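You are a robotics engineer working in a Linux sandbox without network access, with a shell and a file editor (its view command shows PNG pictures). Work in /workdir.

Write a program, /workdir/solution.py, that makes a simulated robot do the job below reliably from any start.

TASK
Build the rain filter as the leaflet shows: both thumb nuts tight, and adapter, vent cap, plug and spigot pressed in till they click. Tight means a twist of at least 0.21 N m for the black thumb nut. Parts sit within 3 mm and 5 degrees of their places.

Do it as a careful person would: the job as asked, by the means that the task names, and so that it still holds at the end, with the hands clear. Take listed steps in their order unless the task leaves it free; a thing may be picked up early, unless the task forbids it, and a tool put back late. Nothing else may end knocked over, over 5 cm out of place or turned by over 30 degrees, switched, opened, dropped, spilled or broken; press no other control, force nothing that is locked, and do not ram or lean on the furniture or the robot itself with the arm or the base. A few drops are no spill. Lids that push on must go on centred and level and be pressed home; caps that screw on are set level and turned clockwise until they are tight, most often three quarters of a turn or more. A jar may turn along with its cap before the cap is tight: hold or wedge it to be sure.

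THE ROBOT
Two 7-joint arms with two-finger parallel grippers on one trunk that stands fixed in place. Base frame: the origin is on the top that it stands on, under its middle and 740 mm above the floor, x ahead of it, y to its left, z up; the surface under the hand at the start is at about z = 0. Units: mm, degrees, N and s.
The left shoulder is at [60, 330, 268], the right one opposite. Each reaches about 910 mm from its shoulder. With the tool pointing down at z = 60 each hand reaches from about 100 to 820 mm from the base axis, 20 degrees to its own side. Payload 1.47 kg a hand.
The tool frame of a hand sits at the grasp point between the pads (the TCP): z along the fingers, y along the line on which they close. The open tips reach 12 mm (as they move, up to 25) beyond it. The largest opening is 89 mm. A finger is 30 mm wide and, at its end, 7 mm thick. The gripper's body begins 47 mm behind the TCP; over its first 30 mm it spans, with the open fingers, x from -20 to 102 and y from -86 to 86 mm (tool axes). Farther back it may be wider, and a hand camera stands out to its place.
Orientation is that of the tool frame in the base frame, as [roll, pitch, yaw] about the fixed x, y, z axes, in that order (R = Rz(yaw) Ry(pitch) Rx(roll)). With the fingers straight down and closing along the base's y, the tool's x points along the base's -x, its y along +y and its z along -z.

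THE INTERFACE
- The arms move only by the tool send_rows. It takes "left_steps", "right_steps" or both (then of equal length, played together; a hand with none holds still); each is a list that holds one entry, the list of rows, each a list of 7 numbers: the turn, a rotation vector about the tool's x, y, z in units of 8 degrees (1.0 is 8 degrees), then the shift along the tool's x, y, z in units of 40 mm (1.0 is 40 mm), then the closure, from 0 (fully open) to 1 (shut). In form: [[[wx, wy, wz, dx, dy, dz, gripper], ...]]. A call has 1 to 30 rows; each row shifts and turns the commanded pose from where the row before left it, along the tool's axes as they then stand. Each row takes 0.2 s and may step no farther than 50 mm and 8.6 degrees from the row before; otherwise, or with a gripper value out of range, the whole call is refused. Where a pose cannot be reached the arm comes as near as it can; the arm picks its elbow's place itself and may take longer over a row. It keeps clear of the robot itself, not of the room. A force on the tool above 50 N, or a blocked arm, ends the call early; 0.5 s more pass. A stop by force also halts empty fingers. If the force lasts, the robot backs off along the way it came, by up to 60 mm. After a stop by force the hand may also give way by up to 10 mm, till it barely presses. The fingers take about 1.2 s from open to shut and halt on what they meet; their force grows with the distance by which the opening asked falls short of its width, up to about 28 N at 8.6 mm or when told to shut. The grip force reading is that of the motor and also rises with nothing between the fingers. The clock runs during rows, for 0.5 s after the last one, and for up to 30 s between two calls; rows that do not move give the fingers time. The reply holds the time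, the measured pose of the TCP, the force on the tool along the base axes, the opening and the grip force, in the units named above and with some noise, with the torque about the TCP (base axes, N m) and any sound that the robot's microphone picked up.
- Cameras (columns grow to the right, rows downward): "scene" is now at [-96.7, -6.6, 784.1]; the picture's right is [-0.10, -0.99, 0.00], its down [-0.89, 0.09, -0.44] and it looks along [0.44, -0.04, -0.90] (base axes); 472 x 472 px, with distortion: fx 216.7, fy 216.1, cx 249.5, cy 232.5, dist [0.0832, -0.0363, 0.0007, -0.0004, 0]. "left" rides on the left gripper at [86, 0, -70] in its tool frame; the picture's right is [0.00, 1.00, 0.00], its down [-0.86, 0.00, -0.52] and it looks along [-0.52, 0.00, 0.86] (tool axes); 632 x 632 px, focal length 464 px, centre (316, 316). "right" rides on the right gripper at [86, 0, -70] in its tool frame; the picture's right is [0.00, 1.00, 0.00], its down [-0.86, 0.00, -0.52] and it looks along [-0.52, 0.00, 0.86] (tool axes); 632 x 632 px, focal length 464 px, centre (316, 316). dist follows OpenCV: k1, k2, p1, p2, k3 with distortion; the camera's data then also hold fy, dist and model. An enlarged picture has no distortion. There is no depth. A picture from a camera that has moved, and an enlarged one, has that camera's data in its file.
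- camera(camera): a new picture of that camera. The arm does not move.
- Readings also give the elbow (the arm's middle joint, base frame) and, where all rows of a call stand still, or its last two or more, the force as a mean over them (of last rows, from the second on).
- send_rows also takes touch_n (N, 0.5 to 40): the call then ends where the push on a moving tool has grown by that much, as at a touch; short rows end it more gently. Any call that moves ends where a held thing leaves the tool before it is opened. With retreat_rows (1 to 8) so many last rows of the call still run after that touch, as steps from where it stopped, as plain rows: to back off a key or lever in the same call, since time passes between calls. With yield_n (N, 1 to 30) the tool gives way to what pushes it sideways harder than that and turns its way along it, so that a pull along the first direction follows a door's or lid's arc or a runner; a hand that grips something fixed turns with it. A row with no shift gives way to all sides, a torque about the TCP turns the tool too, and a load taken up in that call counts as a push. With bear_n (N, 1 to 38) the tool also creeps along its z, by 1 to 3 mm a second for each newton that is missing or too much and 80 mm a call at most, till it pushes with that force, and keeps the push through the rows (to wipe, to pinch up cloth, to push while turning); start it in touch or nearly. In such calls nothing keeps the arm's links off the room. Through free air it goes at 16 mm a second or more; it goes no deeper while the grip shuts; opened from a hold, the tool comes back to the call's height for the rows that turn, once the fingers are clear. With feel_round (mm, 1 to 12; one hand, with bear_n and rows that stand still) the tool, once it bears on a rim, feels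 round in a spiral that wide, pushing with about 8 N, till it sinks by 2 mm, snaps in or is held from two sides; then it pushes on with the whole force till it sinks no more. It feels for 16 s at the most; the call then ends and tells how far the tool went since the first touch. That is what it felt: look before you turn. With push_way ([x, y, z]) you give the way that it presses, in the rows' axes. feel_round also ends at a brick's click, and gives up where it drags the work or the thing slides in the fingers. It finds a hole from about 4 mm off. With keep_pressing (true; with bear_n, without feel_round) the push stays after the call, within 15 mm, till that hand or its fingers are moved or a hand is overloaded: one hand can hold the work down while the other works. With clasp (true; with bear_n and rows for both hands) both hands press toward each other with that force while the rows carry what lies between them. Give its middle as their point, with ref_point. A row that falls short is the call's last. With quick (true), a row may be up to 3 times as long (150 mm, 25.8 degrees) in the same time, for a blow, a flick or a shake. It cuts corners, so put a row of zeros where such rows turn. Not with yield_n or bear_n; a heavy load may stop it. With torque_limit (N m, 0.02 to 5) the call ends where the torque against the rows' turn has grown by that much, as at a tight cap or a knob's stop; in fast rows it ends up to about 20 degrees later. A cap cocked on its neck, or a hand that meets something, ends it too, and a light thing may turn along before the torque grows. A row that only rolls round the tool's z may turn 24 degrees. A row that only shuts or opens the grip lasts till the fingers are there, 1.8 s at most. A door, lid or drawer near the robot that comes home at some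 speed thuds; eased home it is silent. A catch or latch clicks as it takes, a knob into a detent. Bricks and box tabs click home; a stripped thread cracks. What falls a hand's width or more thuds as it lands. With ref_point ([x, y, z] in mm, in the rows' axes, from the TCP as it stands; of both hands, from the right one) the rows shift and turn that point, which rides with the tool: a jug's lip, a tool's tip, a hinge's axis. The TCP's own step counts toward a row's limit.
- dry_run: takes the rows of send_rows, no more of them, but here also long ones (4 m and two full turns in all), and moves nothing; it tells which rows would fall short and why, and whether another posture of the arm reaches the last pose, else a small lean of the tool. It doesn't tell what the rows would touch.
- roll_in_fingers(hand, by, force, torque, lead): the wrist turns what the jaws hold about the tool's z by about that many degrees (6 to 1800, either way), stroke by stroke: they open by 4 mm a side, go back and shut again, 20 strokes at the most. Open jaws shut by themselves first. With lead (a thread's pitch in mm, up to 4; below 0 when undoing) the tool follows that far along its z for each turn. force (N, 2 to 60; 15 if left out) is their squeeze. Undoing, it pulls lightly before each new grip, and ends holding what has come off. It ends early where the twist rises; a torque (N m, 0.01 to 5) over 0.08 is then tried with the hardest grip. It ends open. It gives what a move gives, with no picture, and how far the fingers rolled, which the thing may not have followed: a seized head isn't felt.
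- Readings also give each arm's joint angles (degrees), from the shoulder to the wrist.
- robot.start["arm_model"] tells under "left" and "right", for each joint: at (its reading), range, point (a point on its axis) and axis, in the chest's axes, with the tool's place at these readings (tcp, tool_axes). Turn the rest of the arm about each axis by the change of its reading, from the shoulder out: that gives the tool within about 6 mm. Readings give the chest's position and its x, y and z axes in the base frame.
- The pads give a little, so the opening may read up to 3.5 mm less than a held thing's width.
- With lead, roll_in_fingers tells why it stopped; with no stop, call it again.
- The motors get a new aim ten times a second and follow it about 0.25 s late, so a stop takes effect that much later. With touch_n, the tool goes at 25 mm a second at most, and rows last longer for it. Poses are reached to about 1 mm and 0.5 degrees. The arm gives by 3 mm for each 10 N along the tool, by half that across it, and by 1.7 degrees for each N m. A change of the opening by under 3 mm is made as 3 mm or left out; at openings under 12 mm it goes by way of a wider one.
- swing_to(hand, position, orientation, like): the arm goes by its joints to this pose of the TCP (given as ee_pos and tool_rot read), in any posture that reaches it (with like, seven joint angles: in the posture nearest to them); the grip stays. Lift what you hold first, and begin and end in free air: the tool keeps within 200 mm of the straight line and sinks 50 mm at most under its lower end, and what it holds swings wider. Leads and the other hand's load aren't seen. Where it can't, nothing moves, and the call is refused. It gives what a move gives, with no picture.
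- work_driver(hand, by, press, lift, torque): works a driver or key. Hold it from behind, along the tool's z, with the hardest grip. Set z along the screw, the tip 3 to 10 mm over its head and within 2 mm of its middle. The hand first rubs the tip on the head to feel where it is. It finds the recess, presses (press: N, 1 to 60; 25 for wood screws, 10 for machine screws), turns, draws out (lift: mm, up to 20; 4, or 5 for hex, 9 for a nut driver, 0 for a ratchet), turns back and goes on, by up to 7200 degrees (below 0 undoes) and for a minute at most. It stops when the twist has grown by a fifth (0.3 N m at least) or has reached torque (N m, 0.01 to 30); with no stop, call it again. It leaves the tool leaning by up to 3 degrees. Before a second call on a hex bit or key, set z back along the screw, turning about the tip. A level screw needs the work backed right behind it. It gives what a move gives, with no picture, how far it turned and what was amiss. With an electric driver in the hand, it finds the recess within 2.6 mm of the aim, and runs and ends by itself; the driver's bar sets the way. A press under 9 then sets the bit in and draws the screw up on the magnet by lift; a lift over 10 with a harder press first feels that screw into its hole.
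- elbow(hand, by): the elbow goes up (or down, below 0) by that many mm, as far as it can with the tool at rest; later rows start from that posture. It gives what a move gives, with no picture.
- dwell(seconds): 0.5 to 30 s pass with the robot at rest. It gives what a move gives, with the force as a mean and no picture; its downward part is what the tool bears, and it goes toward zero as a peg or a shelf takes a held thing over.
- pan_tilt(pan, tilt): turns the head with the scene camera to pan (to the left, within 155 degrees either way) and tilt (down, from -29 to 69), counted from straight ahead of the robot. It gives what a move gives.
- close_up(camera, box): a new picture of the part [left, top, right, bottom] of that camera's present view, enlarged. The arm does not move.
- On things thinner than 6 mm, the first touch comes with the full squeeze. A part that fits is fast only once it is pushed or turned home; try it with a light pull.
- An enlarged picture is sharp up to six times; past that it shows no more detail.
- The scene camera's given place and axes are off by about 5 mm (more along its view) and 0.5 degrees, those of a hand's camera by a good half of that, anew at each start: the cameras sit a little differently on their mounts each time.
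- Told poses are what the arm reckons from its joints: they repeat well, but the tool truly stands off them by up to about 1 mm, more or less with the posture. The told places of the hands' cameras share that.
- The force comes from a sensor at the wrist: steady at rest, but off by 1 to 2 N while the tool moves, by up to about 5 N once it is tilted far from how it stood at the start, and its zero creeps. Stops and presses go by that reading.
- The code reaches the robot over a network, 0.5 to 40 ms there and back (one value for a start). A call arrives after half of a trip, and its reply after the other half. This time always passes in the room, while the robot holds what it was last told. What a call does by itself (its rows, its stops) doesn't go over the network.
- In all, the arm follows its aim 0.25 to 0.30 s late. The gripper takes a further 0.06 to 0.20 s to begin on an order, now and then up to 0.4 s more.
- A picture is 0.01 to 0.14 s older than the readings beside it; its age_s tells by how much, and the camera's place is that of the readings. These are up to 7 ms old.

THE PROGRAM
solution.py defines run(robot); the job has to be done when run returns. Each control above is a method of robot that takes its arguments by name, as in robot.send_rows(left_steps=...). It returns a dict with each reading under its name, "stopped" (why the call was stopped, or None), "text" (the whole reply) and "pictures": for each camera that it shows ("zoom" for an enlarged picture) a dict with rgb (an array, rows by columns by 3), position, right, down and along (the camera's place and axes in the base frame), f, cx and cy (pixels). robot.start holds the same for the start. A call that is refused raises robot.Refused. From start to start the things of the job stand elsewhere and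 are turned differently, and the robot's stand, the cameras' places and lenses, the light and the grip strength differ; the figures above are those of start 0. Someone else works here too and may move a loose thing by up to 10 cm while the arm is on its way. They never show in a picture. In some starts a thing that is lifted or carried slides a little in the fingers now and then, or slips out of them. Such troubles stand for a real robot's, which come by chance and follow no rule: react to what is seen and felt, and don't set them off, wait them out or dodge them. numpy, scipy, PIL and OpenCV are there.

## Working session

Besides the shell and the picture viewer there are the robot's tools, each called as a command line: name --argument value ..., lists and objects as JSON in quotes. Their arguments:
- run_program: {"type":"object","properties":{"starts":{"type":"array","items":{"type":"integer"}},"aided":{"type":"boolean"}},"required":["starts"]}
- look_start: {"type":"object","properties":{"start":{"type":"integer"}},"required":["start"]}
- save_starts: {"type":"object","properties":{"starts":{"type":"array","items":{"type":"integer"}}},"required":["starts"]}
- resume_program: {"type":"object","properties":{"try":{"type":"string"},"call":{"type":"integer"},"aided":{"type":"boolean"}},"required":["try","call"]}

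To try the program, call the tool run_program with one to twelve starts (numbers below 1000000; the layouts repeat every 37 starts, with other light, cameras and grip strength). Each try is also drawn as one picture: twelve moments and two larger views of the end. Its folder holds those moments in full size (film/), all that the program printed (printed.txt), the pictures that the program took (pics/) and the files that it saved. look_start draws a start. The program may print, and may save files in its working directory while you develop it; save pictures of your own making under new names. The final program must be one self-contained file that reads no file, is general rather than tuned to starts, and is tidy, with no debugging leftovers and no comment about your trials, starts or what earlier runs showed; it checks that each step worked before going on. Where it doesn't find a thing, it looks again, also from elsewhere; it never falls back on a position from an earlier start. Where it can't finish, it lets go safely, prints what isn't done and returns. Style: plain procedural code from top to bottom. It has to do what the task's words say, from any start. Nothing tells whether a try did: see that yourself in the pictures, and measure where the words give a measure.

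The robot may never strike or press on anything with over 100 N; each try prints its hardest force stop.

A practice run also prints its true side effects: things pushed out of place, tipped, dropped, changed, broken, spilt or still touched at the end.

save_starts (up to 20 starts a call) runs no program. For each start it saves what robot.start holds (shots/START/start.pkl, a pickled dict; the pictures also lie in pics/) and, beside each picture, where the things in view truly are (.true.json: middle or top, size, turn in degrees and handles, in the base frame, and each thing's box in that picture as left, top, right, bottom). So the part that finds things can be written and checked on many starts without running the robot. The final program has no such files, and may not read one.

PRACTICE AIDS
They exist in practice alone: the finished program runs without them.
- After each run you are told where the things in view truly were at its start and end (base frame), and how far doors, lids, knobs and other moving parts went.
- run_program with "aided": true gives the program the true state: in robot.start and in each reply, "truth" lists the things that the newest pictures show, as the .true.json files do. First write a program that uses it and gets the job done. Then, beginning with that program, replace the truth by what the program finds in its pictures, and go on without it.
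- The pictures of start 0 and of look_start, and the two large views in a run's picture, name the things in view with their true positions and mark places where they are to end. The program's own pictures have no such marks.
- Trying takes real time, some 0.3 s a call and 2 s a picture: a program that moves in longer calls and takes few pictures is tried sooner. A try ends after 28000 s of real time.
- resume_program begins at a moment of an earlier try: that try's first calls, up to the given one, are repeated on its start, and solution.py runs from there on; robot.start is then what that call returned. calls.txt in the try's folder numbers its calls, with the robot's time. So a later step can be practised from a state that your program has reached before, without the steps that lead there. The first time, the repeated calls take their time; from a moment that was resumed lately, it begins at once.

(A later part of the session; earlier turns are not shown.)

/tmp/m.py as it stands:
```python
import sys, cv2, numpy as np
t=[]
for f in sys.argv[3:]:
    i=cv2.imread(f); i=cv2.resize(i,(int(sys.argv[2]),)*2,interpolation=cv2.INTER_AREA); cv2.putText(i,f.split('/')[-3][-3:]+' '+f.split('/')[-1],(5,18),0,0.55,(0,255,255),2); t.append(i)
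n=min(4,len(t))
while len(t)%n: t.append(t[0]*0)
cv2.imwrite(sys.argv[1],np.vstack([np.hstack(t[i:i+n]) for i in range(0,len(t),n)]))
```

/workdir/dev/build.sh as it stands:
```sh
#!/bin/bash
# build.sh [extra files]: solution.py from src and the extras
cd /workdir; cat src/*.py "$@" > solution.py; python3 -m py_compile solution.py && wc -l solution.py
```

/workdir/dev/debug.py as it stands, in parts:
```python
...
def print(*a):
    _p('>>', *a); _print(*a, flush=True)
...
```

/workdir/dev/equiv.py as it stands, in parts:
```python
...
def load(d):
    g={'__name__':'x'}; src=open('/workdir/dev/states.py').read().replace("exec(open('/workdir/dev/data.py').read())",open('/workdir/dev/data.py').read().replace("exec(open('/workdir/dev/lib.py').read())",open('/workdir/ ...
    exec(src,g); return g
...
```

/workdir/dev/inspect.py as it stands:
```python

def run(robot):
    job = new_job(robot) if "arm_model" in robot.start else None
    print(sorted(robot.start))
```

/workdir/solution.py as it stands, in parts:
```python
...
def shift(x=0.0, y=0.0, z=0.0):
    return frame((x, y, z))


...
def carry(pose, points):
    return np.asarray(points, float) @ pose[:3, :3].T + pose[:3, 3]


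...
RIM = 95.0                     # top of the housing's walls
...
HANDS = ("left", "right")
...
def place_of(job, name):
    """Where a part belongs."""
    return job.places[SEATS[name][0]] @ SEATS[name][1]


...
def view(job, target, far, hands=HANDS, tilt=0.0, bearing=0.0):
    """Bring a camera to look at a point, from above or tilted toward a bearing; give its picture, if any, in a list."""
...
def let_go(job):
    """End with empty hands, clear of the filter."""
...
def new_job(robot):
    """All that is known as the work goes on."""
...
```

```bash
cd /workdir && rm dev/inspect.py && cat > dev/mkinspect.py <<'EOF'
# mkinspect.py START Y0: a throwaway solution.py that looks at the finished filter and prints the truth
import sys, pickle, base64, zlib, subprocess
import numpy as np
start = pickle.load(open(f'/workdir/shots/{sys.argv[1]}/start.pkl', 'rb'))
for p in start['pictures'].values(): p['rgb'] = None
blob = base64.b64encode(zlib.compress(pickle.dumps(start))).decode()
open('/workdir/dev/_inspect.py', 'w').write(f'''
def run(robot):
    import base64, zlib, pickle
    job = new_job(SimpleNamespace(start=pickle.loads(zlib.decompress(base64.b64decode({blob!r})))))
    job.robot, job.now = robot, robot.start
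    H = shift(260, {sys.argv[2]})
    job.places.update(housing=H, lid=H @ shift(z=RIM), neighbours=H, leaflet=H @ shift(230), stand=H @ shift(130))
    job.places["adapter"] = place_of(job, "adapter")
    job.calibrated = set(HANDS)
    seen = {{}}
    for tilt, bearing in ((0, 0), (30, 180), (30, 90), (30, -90)):
        if view(job, carry(H, (-20, 0, 70)), 380, tilt=tilt, bearing=bearing):
            for t in robot.camera(camera=job.working).get("truth", []):
                seen[t["name"], round(t["centre"][1] / 50)] = t
    for t in seen.values():
        print(t["name"], t["centre"], "tilt", t.get("tilt"))
    let_go(job)
''')
subprocess.run(['/workdir/dev/build.sh', 'dev/_inspect.py'])
EOF
python3 dev/mkinspect.py 127 440
```

```text
1990 solution.py
```

resume_program --try "039_start127" --call 600 --aided true

```text
start 127: the program ran to its end; ended at 953 s after 22 calls; force stops 0; side effects: none; picture: runs/041_start127/film.png
truly, at the start (base frame, mm): weir plate middle [365.0, 700.0, 44.0], turned -90.0 degrees; coarse screen middle [365.0, 658.0, 44.0], turned -90.0 degrees; fine screen middle [365.0, 742.0, 44.0], turned -90.0 degrees; leaf basket middle [57.0, 610.0, 36.0], turned -15.0 degrees; float ball middle [476.0, 376.0, 18.0], turned -4.0 degrees; filter lid middle [390.0, 440.0, 64.0], turned -90.0 degrees; black thumb nut middle [76.0, 101.0, 8.0], turned 128.0 degrees; black thumb nut middle [466.0, 171.0, 8.0], turned 86.0 degrees; downspout adapter middle [246.0, 684.0, 22.0], turned -152.0 degrees; vent cap middle [311.0, 49.0, 10.0], turned -140.0 degrees; drain plug middle [306.0, 167.0, 21.0], turned -95.0 degrees; hose spigot middle [239.0, 168.0, 21.0], turned -95.0 degrees; roller leaflet middle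 [584.0, -270.0, 133.0], turned -90.0 degrees; brass thumb nut middle [250.0, -185.0, 113.0], turned -90.0 degrees; steel roller middle [250.0, -185.0, 78.0], turned 90.0 degrees; cracked roller middle [245.0, -50.0, 20.0], turned -90.0 degrees
truly, at the end (base frame, mm): leaf basket middle [260.0, 512.0, 56.0], turned -44.0 degrees; filter lid middle [260.0, 439.0, 109.0], turned -90.0 degrees; black thumb nut middle [260.0, 578.0, 108.0], turned -155.0 degrees; black thumb nut middle [260.0, 302.0, 108.0], turned 106.0 degrees; downspout adapter middle [260.0, 511.0, 124.0], turned 90.0 degrees; vent cap middle [260.0, 357.0, 110.0], turned -69.0 degrees; drain plug middle [194.0, 512.0, 42.0], turned -90.0 degrees; hose spigot middle [185.0, 358.0, 60.0], turned -90.0 degrees
leaf basket [260.0, 512.0, 56.0] tilt 0
float ball [260.0, 357.0, 38.0] tilt 16
filter lid [260.0, 439.0, 109.0] tilt 0
black thumb nut [260.0, 578.0, 108.0] tilt 0
black thumb nut [260.0, 302.0, 108.0] tilt 0
downspout adapter [260.0, 511.0, 124.0] tilt 0
vent cap [260.0, 357.0, 110.0] tilt 0
drain plug [194.0, 512.0, 42.0] tilt 90
hose spigot [185.0, 358.0, 60.0] tilt 90
```

```bash
cd /workdir && python3 dev/mkinspect.py 136 -360
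```

```text
1990 solution.py
```

resume_program --try "039_start136" --call 602 --aided true

```text
start 136: the program ran to its end; ended at 956 s after 22 calls; force stops 0; side effects: none; picture: runs/042_start136/film.png
truly, at the start (base frame, mm): weir plate middle [365.0, -100.0, 44.0], turned -90.0 degrees; coarse screen middle [365.0, -142.0, 44.0], turned -90.0 degrees; fine screen middle [365.0, -58.0, 44.0], turned -90.0 degrees; leaf basket middle [185.0, -79.0, 36.0], turned -78.0 degrees; float ball middle [339.0, -734.0, 18.0], turned -149.0 degrees; filter lid middle [390.0, -360.0, 64.0], turned -90.0 degrees; black thumb nut middle [117.0, -637.0, 8.0], turned -87.0 degrees; black thumb nut middle [465.0, -734.0, 8.0], turned -115.0 degrees; downspout adapter middle [151.0, -186.0, 22.0], turned -53.0 degrees; vent cap middle [384.0, -513.0, 10.0], turned 53.0 degrees; drain plug middle [304.0, -628.0, 21.0], turned -71.0 degrees; hose spigot middle [240.0, -639.0, 21.0], turned -88.0 degrees; brass thumb nut middle [250.0, -985.0, 113.0], turned -90.0 degrees; cracked roller middle [245.0, -850.0, 20.0], turned -90.0 degrees; folded crew t-shirt middle [359.0, 188.0, 29.0], turned -89.0 degrees; steel roller middle [250.0, -985.0, 78.0], turned 90.0 degrees
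truly, at the end (base frame, mm): weir plate middle [261.0, -340.0, 56.0], turned -90.0 degrees; coarse screen middle [261.0, -370.0, 56.0], turned -90.0 degrees; fine screen middle [259.0, -400.0, 56.0], turned -90.0 degrees; leaf basket middle [259.0, -289.0, 56.0], turned 117.0 degrees; filter lid middle [260.0, -360.0, 109.0], turned -90.0 degrees; black thumb nut middle [260.0, -498.0, 108.0], turned -99.0 degrees; black thumb nut middle [260.0, -222.0, 108.0], turned -46.0 degrees; downspout adapter middle [260.0, -288.0, 124.0], turned -90.0 degrees; vent cap middle [260.0, -442.0, 110.0], turned 48.0 degrees; drain plug middle [195.0, -288.0, 42.0], turned -90.0 degrees; hose spigot middle [185.0, -442.0, 60.0], turned -90.0 degrees
weir plate [261.0, -340.0, 56.0] tilt 0
coarse screen [261.0, -370.0, 56.0] tilt 0
fine screen [259.0, -400.0, 56.0] tilt 0
leaf basket [259.0, -289.0, 56.0] tilt 0
filter lid [260.0, -360.0, 109.0] tilt 0
black thumb nut [260.0, -498.0, 108.0] tilt 0
black thumb nut [260.0, -222.0, 108.0] tilt 0
downspout adapter [260.0, -288.0, 124.0] tilt 0
vent cap [260.0, -442.0, 110.0] tilt 0
drain plug [195.0, -288.0, 42.0] tilt 90
hose spigot [185.0, -442.0, 60.0] tilt 90
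filter leaflet [562.0, -353.0, 133.0] tilt 0
```

```bash
cd /workdir && dev/build.sh && md5sum solution.py
```

```text
1973 solution.py
bc2827cf1c7e9e930009905bedd9d310  solution.py
```

run_program --starts '[139,140,141,142,143,144,145,146,147,148,149,150]' --aided false

```text
start 139: the program ran to its end; ended at 968 s after 618 calls; force stops 0; side effects: none; picture: runs/043_start139/film.png
truly, at the start (base frame, mm): weir plate middle [365.0, 200.0, 44.0], turned -90.0 degrees; coarse screen middle [365.0, 158.0, 44.0], turned -90.0 degrees; fine screen middle [365.0, 242.0, 44.0], turned -90.0 degrees; leaf basket middle [137.0, 30.0, 36.0], turned 63.0 degrees; float ball middle [225.0, -457.0, 18.0], turned 132.0 degrees; filter lid middle [390.0, -60.0, 64.0], turned -90.0 degrees; black thumb nut middle [480.0, -51.0, 8.0], turned 81.0 degrees; black thumb nut middle [163.0, -234.0, 8.0], turned 28.0 degrees; downspout adapter middle [181.0, 184.0, 22.0], turned 88.0 degrees; vent cap middle [482.0, -413.0, 10.0], turned 108.0 degrees; drain plug middle [248.0, -318.0, 21.0], turned -81.0 degrees; hose spigot middle [313.0, -317.0, 21.0], turned -106.0 degrees; filter leaflet middle [640.0, -17.0, 133.0], turned -92.0 degrees
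truly, at the end (base frame, mm): leaf basket middle [261.0, 12.0, 56.0], turned 49.0 degrees; filter lid middle [261.0, -59.0, 109.0], turned -90.0 degrees; black thumb nut middle [260.0, 78.0, 108.0], turned 51.0 degrees; black thumb nut middle [260.0, -198.0, 108.0], turned -101.0 degrees; downspout adapter middle [261.0, 13.0, 124.0], turned 90.0 degrees; vent cap middle [261.0, -141.0, 110.0], turned 168.0 degrees; drain plug middle [194.0, 12.0, 42.0], turned -90.0 degrees; hose spigot middle [185.0, -142.0, 60.0], turned -90.0 degrees
basket: it lies otherwise than it seemed to
basket: it lies otherwise than it seemed to
the rain filter is built

start 140: the program ran to its end; ended at 886 s after 592 calls; force stops 0; side effects: none; picture: runs/043_start140/film.png
truly, at the start (base frame, mm): weir plate middle [365.0, 300.0, 44.0], turned -90.0 degrees; coarse screen middle [365.0, 258.0, 44.0], turned -90.0 degrees; fine screen middle [365.0, 342.0, 44.0], turned -90.0 degrees; leaf basket middle [18.0, 198.0, 36.0], turned 102.0 degrees; float ball middle [290.0, -331.0, 18.0], turned -33.0 degrees; filter lid middle [390.0, 40.0, 64.0], turned -90.0 degrees; black thumb nut middle [112.0, 6.0, 8.0], turned 77.0 degrees; black thumb nut middle [360.0, -127.0, 8.0], turned -64.0 degrees; downspout adapter middle [247.0, 300.0, 22.0], turned -89.0 degrees; vent cap middle [19.0, -164.0, 10.0], turned 82.0 degrees; drain plug middle [283.0, -208.0, 21.0], turned -105.0 degrees; hose spigot middle [261.0, -264.0, 24.0], turned -90.0 degrees; filter leaflet middle [610.0, -82.0, 133.0], turned -85.0 degrees; folded crew t-shirt middle [359.0, 588.0, 29.0], turned -89.0 degrees; folded crew t-shirt middle [366.0, 591.0, 9.0], turned -91.0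 degrees
truly, at the end (base frame, mm): leaf basket middle [260.0, 112.0, 56.0], turned 105.0 degrees; filter lid middle [260.0, 40.0, 109.0], turned -90.0 degrees; black thumb nut middle [260.0, -98.0, 108.0], turned -113.0 degrees; black thumb nut middle [260.0, 178.0, 108.0], turned -36.0 degrees; downspout adapter middle [260.0, 112.0, 124.0], turned -90.0 degrees; vent cap middle [261.0, -42.0, 110.0], turned 141.0 degrees; drain plug middle [194.0, 112.0, 42.0], turned -90.0 degrees; hose spigot middle [185.0, -42.0, 60.0], turned -90.0 degrees
basket: it has slid in the fingers
lid: it has slid in the fingers
spigot: it lies otherwise than it seemed to
the rain filter is built

start 141: the program ran to its end; ended at 993 s after 681 calls; force stops 0; side effects: none; picture: runs/043_start141/film.png
truly, at the start (base frame, mm): weir plate middle [365.0, 200.0, 44.0], turned -90.0 degrees; coarse screen middle [365.0, 158.0, 44.0], turned -90.0 degrees; fine screen middle [365.0, 242.0, 44.0], turned -90.0 degrees; leaf basket middle [229.0, 135.0, 36.0], turned -117.0 degrees; float ball middle [141.0, -210.0, 18.0], turned -149.0 degrees; filter lid middle [390.0, -60.0, 64.0], turned -90.0 degrees; black thumb nut middle [441.0, -216.0, 8.0], turned -96.0 degrees; black thumb nut middle [347.0, -197.0, 8.0], turned -132.0 degrees; downspout adapter middle [93.0, 113.0, 22.0], turned -138.0 degrees; vent cap middle [565.0, -232.0, 10.0], turned 16.0 degrees; drain plug middle [256.0, -314.0, 21.0], turned -84.0 degrees; hose spigot middle [233.0, -364.0, 25.0], turned -90.0 degrees; filter leaflet middle [570.0, 45.0, 133.0], turned -93.0 degrees; folded crew t-shirt middle [359.0, 488.0, 29.0], turned -89.0 degrees; folded crew t-shirt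 middle [366.0, 491.0, 9.0], turned -91.0 degrees
truly, at the end (base frame, mm): leaf basket middle [260.0, 13.0, 56.0], turned -132.0 degrees; filter lid middle [260.0, -60.0, 109.0], turned -90.0 degrees; black thumb nut middle [260.0, 78.0, 108.0], turned -98.0 degrees; black thumb nut middle [260.0, -198.0, 108.0], turned -171.0 degrees; downspout adapter middle [260.0, 12.0, 124.0], turned 90.0 degrees; vent cap middle [259.0, -142.0, 110.0], turned 91.0 degrees; drain plug middle [194.0, 12.0, 42.0], turned 90.0 degrees; hose spigot middle [185.0, -142.0, 60.0], turned -90.0 degrees
plug: the right arm was stopped: stopped (right hand): the held thing left the tool; the commanded pose is now the measured one
the rain filter is built

start 142: the program ran to its end; ended at 904 s after 617 calls; force stops 0; side effects: none; picture: runs/043_start142/film.png
truly, at the start (base frame, mm): weir plate middle [365.0, 300.0, 44.0], turned -90.0 degrees; coarse screen middle [365.0, 258.0, 44.0], turned -90.0 degrees; fine screen middle [365.0, 342.0, 44.0], turned -90.0 degrees; leaf basket middle [471.0, 287.0, 36.0], turned -88.0 degrees; float ball middle [150.0, -84.0, 18.0], turned -102.0 degrees; filter lid middle [390.0, 40.0, 64.0], turned -90.0 degrees; black thumb nut middle [139.0, -149.0, 8.0], turned 94.0 degrees; black thumb nut middle [416.0, -308.0, 9.0], turned 43.0 degrees; downspout adapter middle [218.0, 266.0, 22.0], turned -68.0 degrees; vent cap middle [481.0, -63.0, 10.0], turned -148.0 degrees; drain plug middle [286.0, -216.0, 21.0], turned -92.0 degrees; hose spigot middle [233.0, -264.0, 25.0], turned -90.0 degrees; filter leaflet middle [630.0, 25.0, 133.0], turned -93.0 degrees
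truly, at the end (base frame, mm): leaf basket middle [261.0, 111.0, 56.0], turned -149.0 degrees; filter lid middle [260.0, 39.0, 109.0], turned -90.0 degrees; black thumb nut middle [260.0, -98.0, 108.0], turned 85.0 degrees; black thumb nut middle [260.0, 178.0, 108.0], turned 118.0 degrees; downspout adapter middle [260.0, 111.0, 124.0], turned -90.0 degrees; vent cap middle [260.0, -43.0, 110.0], turned -163.0 degrees; drain plug middle [194.0, 112.0, 42.0], turned -90.0 degrees; hose spigot middle [185.0, -42.0, 60.0], turned -90.0 degrees
coarse screen: it has slid in the fingers
first nut: it lies otherwise than it seemed to
the rain filter is built

start 143: the program ran to its end; ended at 923 s after 624 calls; force stops 0; side effects: none; picture: runs/043_start143/film.png
truly, at the start (base frame, mm): weir plate middle [365.0, 300.0, 44.0], turned -90.0 degrees; coarse screen middle [365.0, 258.0, 44.0], turned -90.0 degrees; fine screen middle [365.0, 342.0, 44.0], turned -90.0 degrees; leaf basket middle [193.0, 174.0, 36.0], turned 77.0 degrees; float ball middle [469.0, 112.0, 18.0], turned -111.0 degrees; filter lid middle [390.0, 40.0, 64.0], turned -90.0 degrees; black thumb nut middle [463.0, -216.0, 8.0], turned -120.0 degrees; black thumb nut middle [333.0, -198.0, 16.0], turned 150.0 degrees; downspout adapter middle [179.0, 342.0, 22.0], turned -6.0 degrees; vent cap middle [92.0, -186.0, 10.0], turned 17.0 degrees; drain plug middle [243.0, -192.0, 25.0], turned -90.0 degrees; hose spigot middle [272.0, -253.0, 21.0], turned -82.0 degrees; filter leaflet middle [610.0, 6.0, 133.0], turned -91.0 degrees; roller leaflet middle [584.0, -670.0, 133.0], turned -90.0 degrees; brass thumb nut middle [250.0, -585.0, 113.0], turned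 -90.0 degrees; cracked roller middle [245.0, -450.0, 20.0], turned -90.0 degrees
truly, at the end (base frame, mm): leaf basket middle [260.0, 111.0, 56.0], turned -14.0 degrees; filter lid middle [261.0, 39.0, 109.0], turned -90.0 degrees; black thumb nut middle [260.0, -98.0, 108.0], turned -159.0 degrees; black thumb nut middle [260.0, 178.0, 108.0], turned 90.0 degrees; downspout adapter middle [261.0, 111.0, 124.0], turned 90.0 degrees; vent cap middle [261.0, -43.0, 110.0], turned 16.0 degrees; drain plug middle [194.0, 112.0, 42.0], turned -90.0 degrees; hose spigot middle [185.0, -42.0, 60.0], turned -90.0 degrees
the rain filter is built

start 144: the program ran to its end; ended at 901 s after 595 calls; force stops 0; side effects: none; picture: runs/043_start144/film.png
truly, at the start (base frame, mm): weir plate middle [365.0, -100.0, 44.0], turned -90.0 degrees; coarse screen middle [365.0, -142.0, 44.0], turned -90.0 degrees; fine screen middle [365.0, -58.0, 44.0], turned -90.0 degrees; leaf basket middle [195.0, -108.0, 36.0], turned -38.0 degrees; float ball middle [411.0, -743.0, 18.0], turned 81.0 degrees; filter lid middle [390.0, -360.0, 64.0], turned -90.0 degrees; black thumb nut middle [338.0, -511.0, 8.0], turned 104.0 degrees; black thumb nut middle [480.0, -662.0, 8.0], turned -89.0 degrees; downspout adapter middle [518.0, -73.0, 22.0], turned -43.0 degrees; vent cap middle [89.0, -618.0, 10.0], turned -28.0 degrees; drain plug middle [270.0, -639.0, 21.0], turned 114.0 degrees; hose spigot middle [233.0, -664.0, 25.0], turned -90.0 degrees; folded crew t-shirt middle [359.0, 188.0, 29.0], turned -89.0 degrees; brass thumb nut middle [250.0, -985.0, 113.0], turned -90.0 degrees; folded crew t-shirt middle [366.0, 191.0, 9.0], turned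 -91.0 degrees; cracked roller middle [245.0, -850.0, 20.0], turned -90.0 degrees
truly, at the end (base frame, mm): weir plate middle [260.0, -340.0, 56.0], turned -90.0 degrees; leaf basket middle [260.0, -288.0, 56.0], turned 157.0 degrees; filter lid middle [260.0, -360.0, 109.0], turned -90.0 degrees; black thumb nut middle [260.0, -222.0, 108.0], turned 162.0 degrees; black thumb nut middle [260.0, -498.0, 108.0], turned -115.0 degrees; downspout adapter middle [260.0, -288.0, 124.0], turned -90.0 degrees; drain plug middle [194.0, -288.0, 42.0], turned -90.0 degrees; hose spigot middle [185.0, -442.0, 60.0], turned -90.0 degrees
the rain filter is built

start 145: the program ran to its end; ended at 1102 s after 756 calls; force stops 0; side effects: none; picture: runs/043_start145/film.png
truly, at the start (base frame, mm): weir plate middle [365.0, 700.0, 44.0], turned -90.0 degrees; coarse screen middle [365.0, 658.0, 44.0], turned -90.0 degrees; fine screen middle [365.0, 742.0, 44.0], turned -90.0 degrees; leaf basket middle [171.0, 521.0, 36.0], turned -33.0 degrees; float ball middle [478.0, 446.0, 18.0], turned -101.0 degrees; filter lid middle [390.0, 440.0, 64.0], turned -90.0 degrees; black thumb nut middle [144.0, 171.0, 8.0], turned -130.0 degrees; black thumb nut middle [376.0, 289.0, 8.0], turned -165.0 degrees; downspout adapter middle [130.0, 703.0, 22.0], turned 64.0 degrees; vent cap middle [28.0, 144.0, 10.0], turned 37.0 degrees; drain plug middle [268.0, 210.0, 22.0], turned -88.0 degrees; hose spigot middle [275.0, 140.0, 21.0], turned -68.0 degrees; brass thumb nut middle [250.0, -185.0, 113.0], turned -90.0 degrees; cracked roller middle [245.0, -50.0, 20.0], turned -90.0 degrees; steel roller middle [250.0, -185.0, 78.0], turned 90.0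 degrees; nylon roller middle [250.0, -185.0, 44.0], turned 90.0 degrees
truly, at the end (base frame, mm): filter lid middle [260.0, 439.0, 109.0], turned -90.0 degrees; black thumb nut middle [260.0, 302.0, 108.0], turned -173.0 degrees; vent cap middle [260.0, 357.0, 110.0], turned -41.0 degrees; hose spigot middle [185.0, 358.0, 60.0], turned -90.0 degrees
plug: the left arm was stopped: stopped (left hand): the held thing left the tool; the commanded pose is now the measured one
spigot: the left arm was stopped: stopped (left hand): the held thing left the tool; the commanded pose is now the measured one
spigot: it does not go in
spigot: it does not go in
spigot: it does not go in
spigot: this grip does not suit its place
the rain filter is built

start 146: the program ran to its end; ended at 2311 s after 1116 calls; force stops 0; side effects: none; picture: runs/043_start146/film.png
truly, at the start (base frame, mm): weir plate middle [365.0, 100.0, 44.0], turned -90.0 degrees; coarse screen middle [365.0, 58.0, 44.0], turned -90.0 degrees; fine screen middle [365.0, 142.0, 44.0], turned -90.0 degrees; leaf basket middle [221.0, 111.0, 36.0], turned 50.0 degrees; float ball middle [299.0, -317.0, 18.0], turned -56.0 degrees; filter lid middle [390.0, -160.0, 64.0], turned -90.0 degrees; black thumb nut middle [442.0, -275.0, 8.0], turned -115.0 degrees; black thumb nut middle [417.0, -329.0, 8.0], turned -102.0 degrees; downspout adapter middle [497.0, 60.0, 22.0], turned 73.0 degrees; vent cap middle [435.0, -448.0, 10.0], turned 142.0 degrees; drain plug middle [305.0, -417.0, 21.0], turned -85.0 degrees; filter leaflet middle [602.0, -216.0, 133.0], turned -86.0 degrees; cracked roller middle [245.0, -650.0, 20.0], turned -90.0 degrees
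truly, at the end (base frame, mm): leaf basket middle [261.0, -87.0, 56.0], turned 36.0 degrees; filter lid middle [261.0, -161.0, 109.0], turned -90.0 degrees; black thumb nut middle [260.0, -298.0, 108.0], turned -79.0 degrees; black thumb nut middle [260.0, -22.0, 108.0], turned -101.0 degrees; downspout adapter middle [260.0, -89.0, 124.0], turned 90.0 degrees; drain plug middle [305.0, -417.0, 21.0], turned -85.0 degrees; hose spigot middle [233.0, -464.0, 25.0], turned -90.0 degrees
adapter: the fingers did not close on it
adapter: it lies otherwise than it seemed to
vent cap: the right arm was stopped: stopped (right hand): the held thing left the tool; the commanded pose is now the measured one
trying another view: no free way for the right arm
vent cap: it is not where it was
vent cap: it is nowhere to be seen
trying another view: no free way for the right arm
vent cap: it is nowhere to be seen
giving up: the vent cap could not be fitted
not done: vent cap, plug, spigot

start 147: the program ran to its end; ended at 972 s after 640 calls; force stops 0; side effects: none; picture: runs/043_start147/film.png
truly, at the start (base frame, mm): weir plate middle [365.0, 150.0, 44.0], turned -90.0 degrees; coarse screen middle [365.0, 108.0, 44.0], turned -90.0 degrees; fine screen middle [365.0, 192.0, 44.0], turned -90.0 degrees; leaf basket middle [238.0, 146.0, 36.0], turned -104.0 degrees; float ball middle [255.0, -293.0, 19.0], turned -85.0 degrees; filter lid middle [390.0, -110.0, 64.0], turned -90.0 degrees; black thumb nut middle [450.0, -294.0, 8.0], turned -29.0 degrees; black thumb nut middle [160.0, -56.0, 8.0], turned -124.0 degrees; downspout adapter middle [139.0, 106.0, 22.0], turned -50.0 degrees; vent cap middle [335.0, -255.0, 10.0], turned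 20.0 degrees; drain plug middle [291.0, -369.0, 21.0], turned -104.0 degrees; hose spigot middle [233.0, -414.0, 25.0], turned -90.0 degrees; filter leaflet middle [632.0, -110.0, 133.0], turned -92.0 degrees
truly, at the end (base frame, mm): leaf basket middle [260.0, -37.0, 56.0], turned -123.0 degrees; filter lid middle [260.0, -111.0, 109.0], turned -90.0 degrees; black thumb nut middle [260.0, -248.0, 108.0], turned -50.0 degrees; black thumb nut middle [260.0, 28.0, 108.0], turned -48.0 degrees; downspout adapter middle [259.0, -39.0, 124.0], turned -90.0 degrees; vent cap middle [260.0, -193.0, 110.0], turned -7.0 degrees; drain plug middle [194.0, -38.0, 42.0], turned -90.0 degrees; hose spigot middle [185.0, -192.0, 60.0], turned -90.0 degrees
basket: it lies otherwise than it seemed to
the rain filter is built

start 148: the program ran to its end; ended at 953 s after 656 calls; force stops 0; side effects: none; picture: runs/043_start148/film.png
truly, at the start (base frame, mm): weir plate middle [365.0, 200.0, 44.0], turned -90.0 degrees; coarse screen middle [365.0, 158.0, 44.0], turned -90.0 degrees; fine screen middle [365.0, 242.0, 44.0], turned -90.0 degrees; leaf basket middle [116.0, -92.0, 36.0], turned 15.0 degrees; float ball middle [392.0, -269.0, 26.0], turned -138.0 degrees; filter lid middle [390.0, -60.0, 64.0], turned -90.0 degrees; black thumb nut middle [510.0, -348.0, 8.0], turned 134.0 degrees; black thumb nut middle [190.0, -85.0, 8.0], turned -107.0 degrees; downspout adapter middle [127.0, 223.0, 22.0], turned -59.0 degrees; vent cap middle [45.0, -172.0, 10.0], turned -71.0 degrees; drain plug middle [241.0, -292.0, 25.0], turned -90.0 degrees; hose spigot middle [307.0, -318.0, 21.0], turned -68.0 degrees; filter leaflet middle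 [607.0, -22.0, 133.0], turned -81.0 degrees; brass thumb nut middle [250.0, -685.0, 113.0], turned -90.0 degrees
truly, at the end (base frame, mm): leaf basket middle [260.0, 12.0, 56.0], turned 29.0 degrees; filter lid middle [260.0, -60.0, 109.0], turned -90.0 degrees; black thumb nut middle [260.0, -198.0, 108.0], turned 141.0 degrees; black thumb nut middle [260.0, 78.0, 108.0], turned 13.0 degrees; downspout adapter middle [259.0, 12.0, 124.0], turned 91.0 degrees; vent cap middle [261.0, -142.0, 110.0], turned 5.0 degrees; drain plug middle [194.0, 12.0, 42.0], turned -90.0 degrees; hose spigot middle [185.0, -142.0, 60.0], turned -90.0 degrees
the rain filter is built

start 149: the program ran to its end; ended at 945 s after 617 calls; force stops 0; side effects: none; picture: runs/043_start149/film.png
truly, at the start (base frame, mm): weir plate middle [365.0, 200.0, 44.0], turned -90.0 degrees; coarse screen middle [365.0, 158.0, 44.0], turned -90.0 degrees; fine screen middle [365.0, 242.0, 44.0], turned -90.0 degrees; leaf basket middle [480.0, 165.0, 36.0], turned -95.0 degrees; float ball middle [155.0, -102.0, 18.0], turned -101.0 degrees; filter lid middle [390.0, -60.0, 64.0], turned -90.0 degrees; black thumb nut middle [399.0, -388.0, 16.0], turned 156.0 degrees; black thumb nut middle [287.0, -457.0, 8.0], turned -120.0 degrees; downspout adapter middle [78.0, 146.0, 22.0], turned -172.0 degrees; vent cap middle [476.0, -191.0, 10.0], turned -128.0 degrees; drain plug middle [254.0, -335.0, 21.0], turned 102.0 degrees; hose spigot middle [233.0, -364.0, 25.0], turned -90.0 degrees; filter leaflet middle [632.0, -60.0, 133.0], turned -90.0 degrees; cracked roller middle [245.0, -550.0, 20.0], turned -90.0 degrees
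truly, at the end (base frame, mm): leaf basket middle [260.0, 13.0, 56.0], turned -95.0 degrees; filter lid middle [259.0, -61.0, 109.0], turned -90.0 degrees; black thumb nut middle [260.0, 78.0, 108.0], turned -144.0 degrees; black thumb nut middle [260.0, -198.0, 108.0], turned -85.0 degrees; downspout adapter middle [259.0, 11.0, 124.0], turned -90.0 degrees; vent cap middle [259.0, -143.0, 110.0], turned -84.0 degrees; drain plug middle [194.0, 12.0, 42.0], turned -90.0 degrees; hose spigot middle [185.0, -142.0, 60.0], turned -90.0 degrees
vent cap: it lies otherwise than it seemed to
the rain filter is built

start 150: the program ran to its end; ended at 886 s after 595 calls; force stops 0; side effects: none; picture: runs/043_start150/film.png
truly, at the start (base frame, mm): weir plate middle [365.0, 100.0, 44.0], turned -90.0 degrees; coarse screen middle [365.0, 58.0, 44.0], turned -90.0 degrees; fine screen middle [365.0, 142.0, 44.0], turned -90.0 degrees; leaf basket middle [173.0, -32.0, 36.0], turned 4.0 degrees; float ball middle [453.0, -347.0, 18.0], turned -110.0 degrees; filter lid middle [390.0, -160.0, 64.0], turned -90.0 degrees; black thumb nut middle [133.0, -112.0, 8.0], turned 147.0 degrees; black thumb nut middle [469.0, -270.0, 8.0], turned 16.0 degrees; downspout adapter middle [121.0, 140.0, 22.0], turned -57.0 degrees; vent cap middle [347.0, -408.0, 18.0], turned 179.0 degrees; filter leaflet middle [631.0, -75.0, 133.0], turned -95.0 degrees
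truly, at the end (base frame, mm): leaf basket middle [261.0, -88.0, 56.0], turned -42.0 degrees; filter lid middle [260.0, -161.0, 109.0], turned -90.0 degrees; black thumb nut middle [260.0, -22.0, 108.0], turned 131.0 degrees; black thumb nut middle [260.0, -298.0, 108.0], turned 21.0 degrees; downspout adapter middle [259.0, -89.0, 124.0], turned -90.0 degrees; vent cap middle [260.0, -243.0, 110.0], turned 164.0 degrees; drain plug middle [194.0, -88.0, 42.0], turned -90.0 degrees; hose spigot middle [185.0, -242.0, 60.0], turned -90.0 degrees
ball: it has slid in the fingers
the rain filter is built
```

```bash
cd /workdir; cat > dev/pics.py <<'EOF'
import sys, glob, json
for f in sorted(glob.glob(f'/workdir/runs/{sys.argv[1]}/pics/*.json'), key=lambda f: int(f.split('/')[-1].split('_')[0])):
    n = int(f.split('/')[-1].split('_')[0])
    if int(sys.argv[2]) <= n <= int(sys.argv[3]):
        j = json.load(open(f)); print(f.split('/')[-1][:-5], [round(v) for v in j['position']], [round(v, 2) for v in j['along']])
EOF
python3 dev/pics.py 043_start146 480 700
```

```text
490_right [416, 86, 173] [0.5, -0.15, -0.86]
502_left [654, 59, 176] [-0.47, 0.19, -0.86]
506_left [656, 59, 139] [-0.49, 0.19, -0.85]
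513_left [654, 58, 115] [-0.48, 0.19, -0.86]
518_left [349, -88, 253] [-0.52, -0.0, -0.85]
520_left [347, -87, 239] [-0.52, -0.01, -0.85]
551_right [523, -448, 158] [-0.52, 0.0, -0.86]
554_right [523, -448, 123] [-0.52, 0.0, -0.86]
560_right [522, -448, 99] [-0.52, 0.0, -0.86]
567_right [363, -322, 327] [-0.12, 0.13, -0.98]
570_right [201, -319, 283] [0.6, 0.12, -0.79]
574_right [480, -207, 284] [-0.51, -0.33, -0.79]
577_right [478, -436, 284] [-0.34, 0.51, -0.79]
581_right [491, 48, 398] [-0.12, -0.12, -0.99]
584_right [298, 50, 397] [0.12, -0.12, -0.99]
587_right [102, 51, 397] [0.18, 0.0, -0.98]
591_right [103, -209, 398] [0.17, 0.0, -0.99]
595_right [295, -212, 397] [-0.17, 0.01, -0.99]
598_right [490, -212, 397] [-0.17, 0.0, -0.99]
601_right [490, -480, 397] [-0.0, 0.18, -0.98]
604_right [296, -479, 397] [0.12, 0.12, -0.98]
608_right [102, -479, 397] [0.18, 0.0, -0.98]
614_right [29, 70, 327] [0.18, 0.0, -0.98]
622_right [-136, 67, 283] [0.34, -0.0, -0.94]
631_right [144, 182, 284] [-0.45, -0.45, -0.77]
634_right [142, -48, 284] [-0.45, 0.45, -0.77]
637_right [259, 0, 327] [-0.17, 0.01, -0.98]
640_right [97, 3, 284] [0.6, -0.12, -0.79]
644_right [376, 116, 283] [-0.46, -0.45, -0.77]
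647_right [374, -114, 283] [-0.45, 0.46, -0.76]
652_right [491, 247, 345] [-0.13, -0.59, -0.8]
655_right [297, 248, 344] [-0.0, -0.64, -0.77]
658_right [101, 154, 383] [0.17, -0.26, -0.95]
661_right [101, -11, 343] [0.17, -0.49, -0.85]
664_right [297, -11, 344] [0.12, -0.6, -0.79]
667_right [493, -12, 344] [0.0, -0.64, -0.77]
670_right [493, -281, 344] [0.12, -0.6, -0.79]
673_right [297, -281, 343] [0.13, -0.6, -0.79]
676_right [103, -378, 384] [0.0, -0.42, -0.91]
683_left [-48, 265, 331] [-0.12, 0.12, -0.99]
686_left [-210, 265, 288] [0.6, 0.12, -0.79]
690_left [-48, 427, 288] [-0.12, -0.59, -0.79]
696_left [72, 147, 287] [-0.19, 0.36, -0.91]
```

```bash
cd /workdir && python3 /tmp/m.py /tmp/e.png 440 runs/043_start146/pics/{560_right,567_right,570_right,574_right,577_right,581_right,584_right,587_right,591_right,595_right,598_right,604_right}.png; sed -n 520,545p runs/043_start146/calls.txt | tr '\n' ';'
```

```text
520 827.6 s camera;521 830.0 s swing_to;522 831.9 s swing_to;523 832.7 s send_rows;524 832.7 s camera;525 834.9 s swing_to;526 835.7 s send_rows;527 835.7 s camera;528 857.1 s swing_to;529 857.9 s send_rows;530 857.9 s camera;531 860.9 s swing_to;532 861.7 s send_rows;533 861.7 s camera;534 864.2 s swing_to;535 865.7 s send_rows;536 865.7 s camera;537 867.4 s swing_to;538 868.6 s swing_to;539 869.4 s send_rows;540 869.4 s camera;541 872.3 s swing_to;542 874.7 s swing_to;543 875.5 s send_rows;544 875.5 s camera;545 877.6 s swing_to;
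```

View /tmp/e.png

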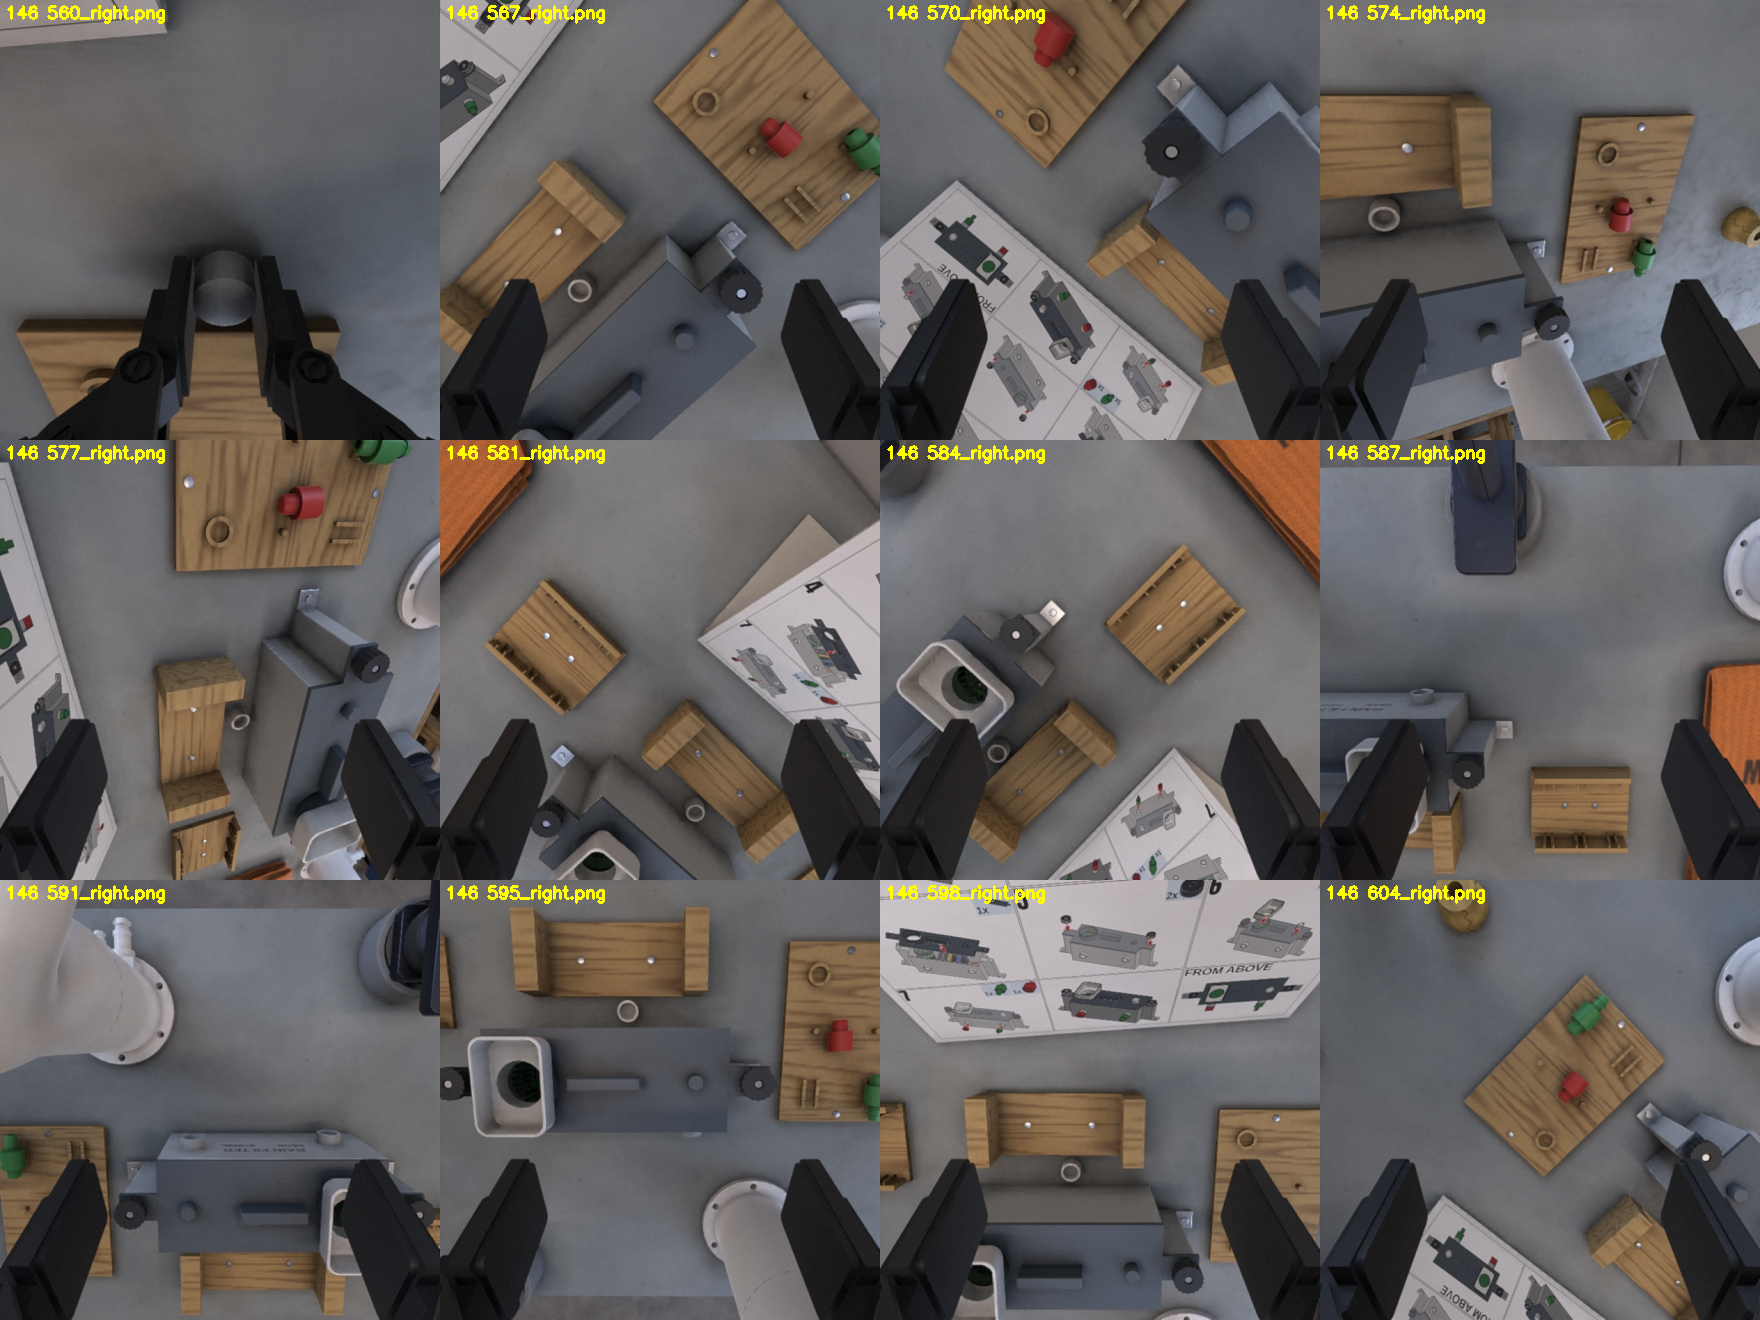

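```bash
cd /workdir && cat dev/states.py; cat dev/t74.py; cat dev/lib.py | head -60; python3 dev/pics.py 043_start146 0 60
```

```text
exec(open('/workdir/dev/data.py').read())
np.set_printoptions(precision=1,suppress=True,linewidth=170)
def read_states(run):
    out={}
    with open(f'/workdir/runs/{run}/states.pkl','rb') as f:
        while True:
            try: n,tag,d=pickle.load(f)
            except EOFError: return out
            d.setdefault('trails',{'left':[],'right':[]})
            if 'neighbours' in d['places']: d['places'].setdefault('verge',d['places']['neighbours'])
            out[(n+1) if tag=='look' else (n,tag)]=SimpleNamespace(**d)
class Run:
    def __init__(s,run):
        s.run=run; s.states=read_states(run); s.log=read_log(run)
        fs=sorted(f for f in glob.glob(f'/workdir/runs/{run}/pics/*.png') if not os.path.basename(f).startswith('000_')); fs.sort(key=lambda f:int(os.path.basename(f).split('_')[0]))
        s.files=dict(zip([n for n,name,a,r in s.log if name=='camera'],fs)); s.truth={n:r.get('truth',[]) for n,name,a,r in s.log}
    def at(s,n):
        job=s.states[n]; job.clicked=False; shot=shot_of(s.files[n])
        job.robot=SimpleNamespace(camera=lambda camera:{'pictures':{camera:shot}},truth=s.truth[n])
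        p=look(job); p.shot=shot; return job,p
def true_of(job,name,near=None):
    c=[t for t in job.robot.truth if TRUE.get(t['name'])==(name if name not in NUTS else 'first nut')]
    return min(c,key=lambda t:np.linalg.norm(np.array(t['centre'])-(0 if near is None else near))) if c else None
def now_at(R,n):
    return [r for k,name,a,r in R.log if k<=n and 'left_ee_pos' in r and name!='camera'][-1]
def job_at(R,n):
    key=max((k for k in R.states if (k if isinstance(k,int) else k[0])<=n),key=lambda k:k if isinstance(k,int) else k[0]+0.5)
    job=R.states[key]; job.now=now_at(R,n); return job
exec(open('/workdir/dev/states.py').read())
_r=rate; L=[]
def rate(*a):
    r=_r(*a); L.append(r); return r
for x in sys.argv[3:][int(sys.argv[1])::int(sys.argv[2])]:
    run,name,lo,hi=x.split(':'); lo,hi=int(lo),int(hi)
    R=Run(run); ns=[n for n in R.states if isinstance(n,int) and lo<=n<=hi]
    pics=[R.at(n)[1] for n in ns]; job=R.at(ns[-1])[0]; job.chance=np.random.default_rng(0); L.clear()
    T=[t for n in ns for t in R.truth[n] if TRUE.get(t['name'])==name][-1]; t=time.time()
    ok=find_part(job,name,pics,0.38); L.sort(key=lambda r:-r.worth)
    print(x,ns,ok,f'{time.time()-t:.0f}s','true',T['centre'],T['tilt'],*[f"{r.score:.2f}{carry(r.pose,[0,0,MID[name]]).round().astype(int).tolist()}t{angle_from_up(r.pose[:3,2]):.0f}" for r in L[:5]],flush=True)
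    if os.environ.get('SHOW'): save([draw(p,[placed(SHAPES[name],L[0].pose)],k=2) for p in pics[:4]],2,sz=700)
import glob, pickle, json, sys, time
exec(''.join(open(f).read() for f in sorted(glob.glob('/workdir/src/*.py'))))
exec(open('/workdir/dev/truth.py').read())
def start_of(k): return pickle.load(open(f'/workdir/shots/{k}/start.pkl','rb'))
def truth_of(k):
    out=[]
    for c in('scene','left','right'):
        for t in json.load(open(f'/workdir/shots/{k}/pics/000_{c}.true.json'))['things']:
            if not any(o['name']==t['name'] and o['centre']==t['centre'] for o in out): out.append(t)
    return out
000_left [304, 35, 393] [0.52, 0.0, -0.86]
000_scene [-97, -20, 786] [0.45, -0.14, -0.88]
000_right [286, -399, 431] [0.52, -0.0, -0.85]
009_right [331, -450, 561] [-0.12, 0.12, -0.99]
011_right [331, -450, 561] [-0.12, 0.12, -0.99]
013_right [331, -450, 561] [-0.12, 0.12, -0.99]
016_right [331, -450, 561] [-0.12, 0.12, -0.99]
019_right [332, -150, 557] [-0.0, -0.17, -0.98]
028_left [331, 450, 560] [-0.12, 0.13, -0.98]
031_left [331, 450, 560] [-0.12, 0.13, -0.98]
033_left [331, 450, 560] [-0.12, 0.13, -0.98]
035_left [331, 450, 560] [-0.12, 0.13, -0.98]
040_left [330, 152, 561] [0.0, 0.17, -0.98]
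044_left [491, 49, 401] [-0.12, 0.13, -0.98]
047_left [299, 50, 401] [0.13, 0.12, -0.98]
051_left [104, 49, 401] [0.17, -0.0, -0.98]
054_left [177, -137, 387] [-0.06, -0.06, -1.0]
058_left [297, -210, 401] [0.01, 0.17, -0.98]
```

save_starts --starts '[146,145,130,139]'

```text
shots/146: start.pkl, pics/000_scene.true.json, pics/000_right.true.json, pics/000_left.true.json
shots/145: start.pkl, pics/000_scene.true.json, pics/000_right.true.json, pics/000_left.true.json
shots/130: start.pkl, pics/000_scene.true.json, pics/000_right.true.json, pics/000_left.true.json
shots/139: start.pkl, pics/000_scene.true.json, pics/000_right.true.json, pics/000_left.true.json
```

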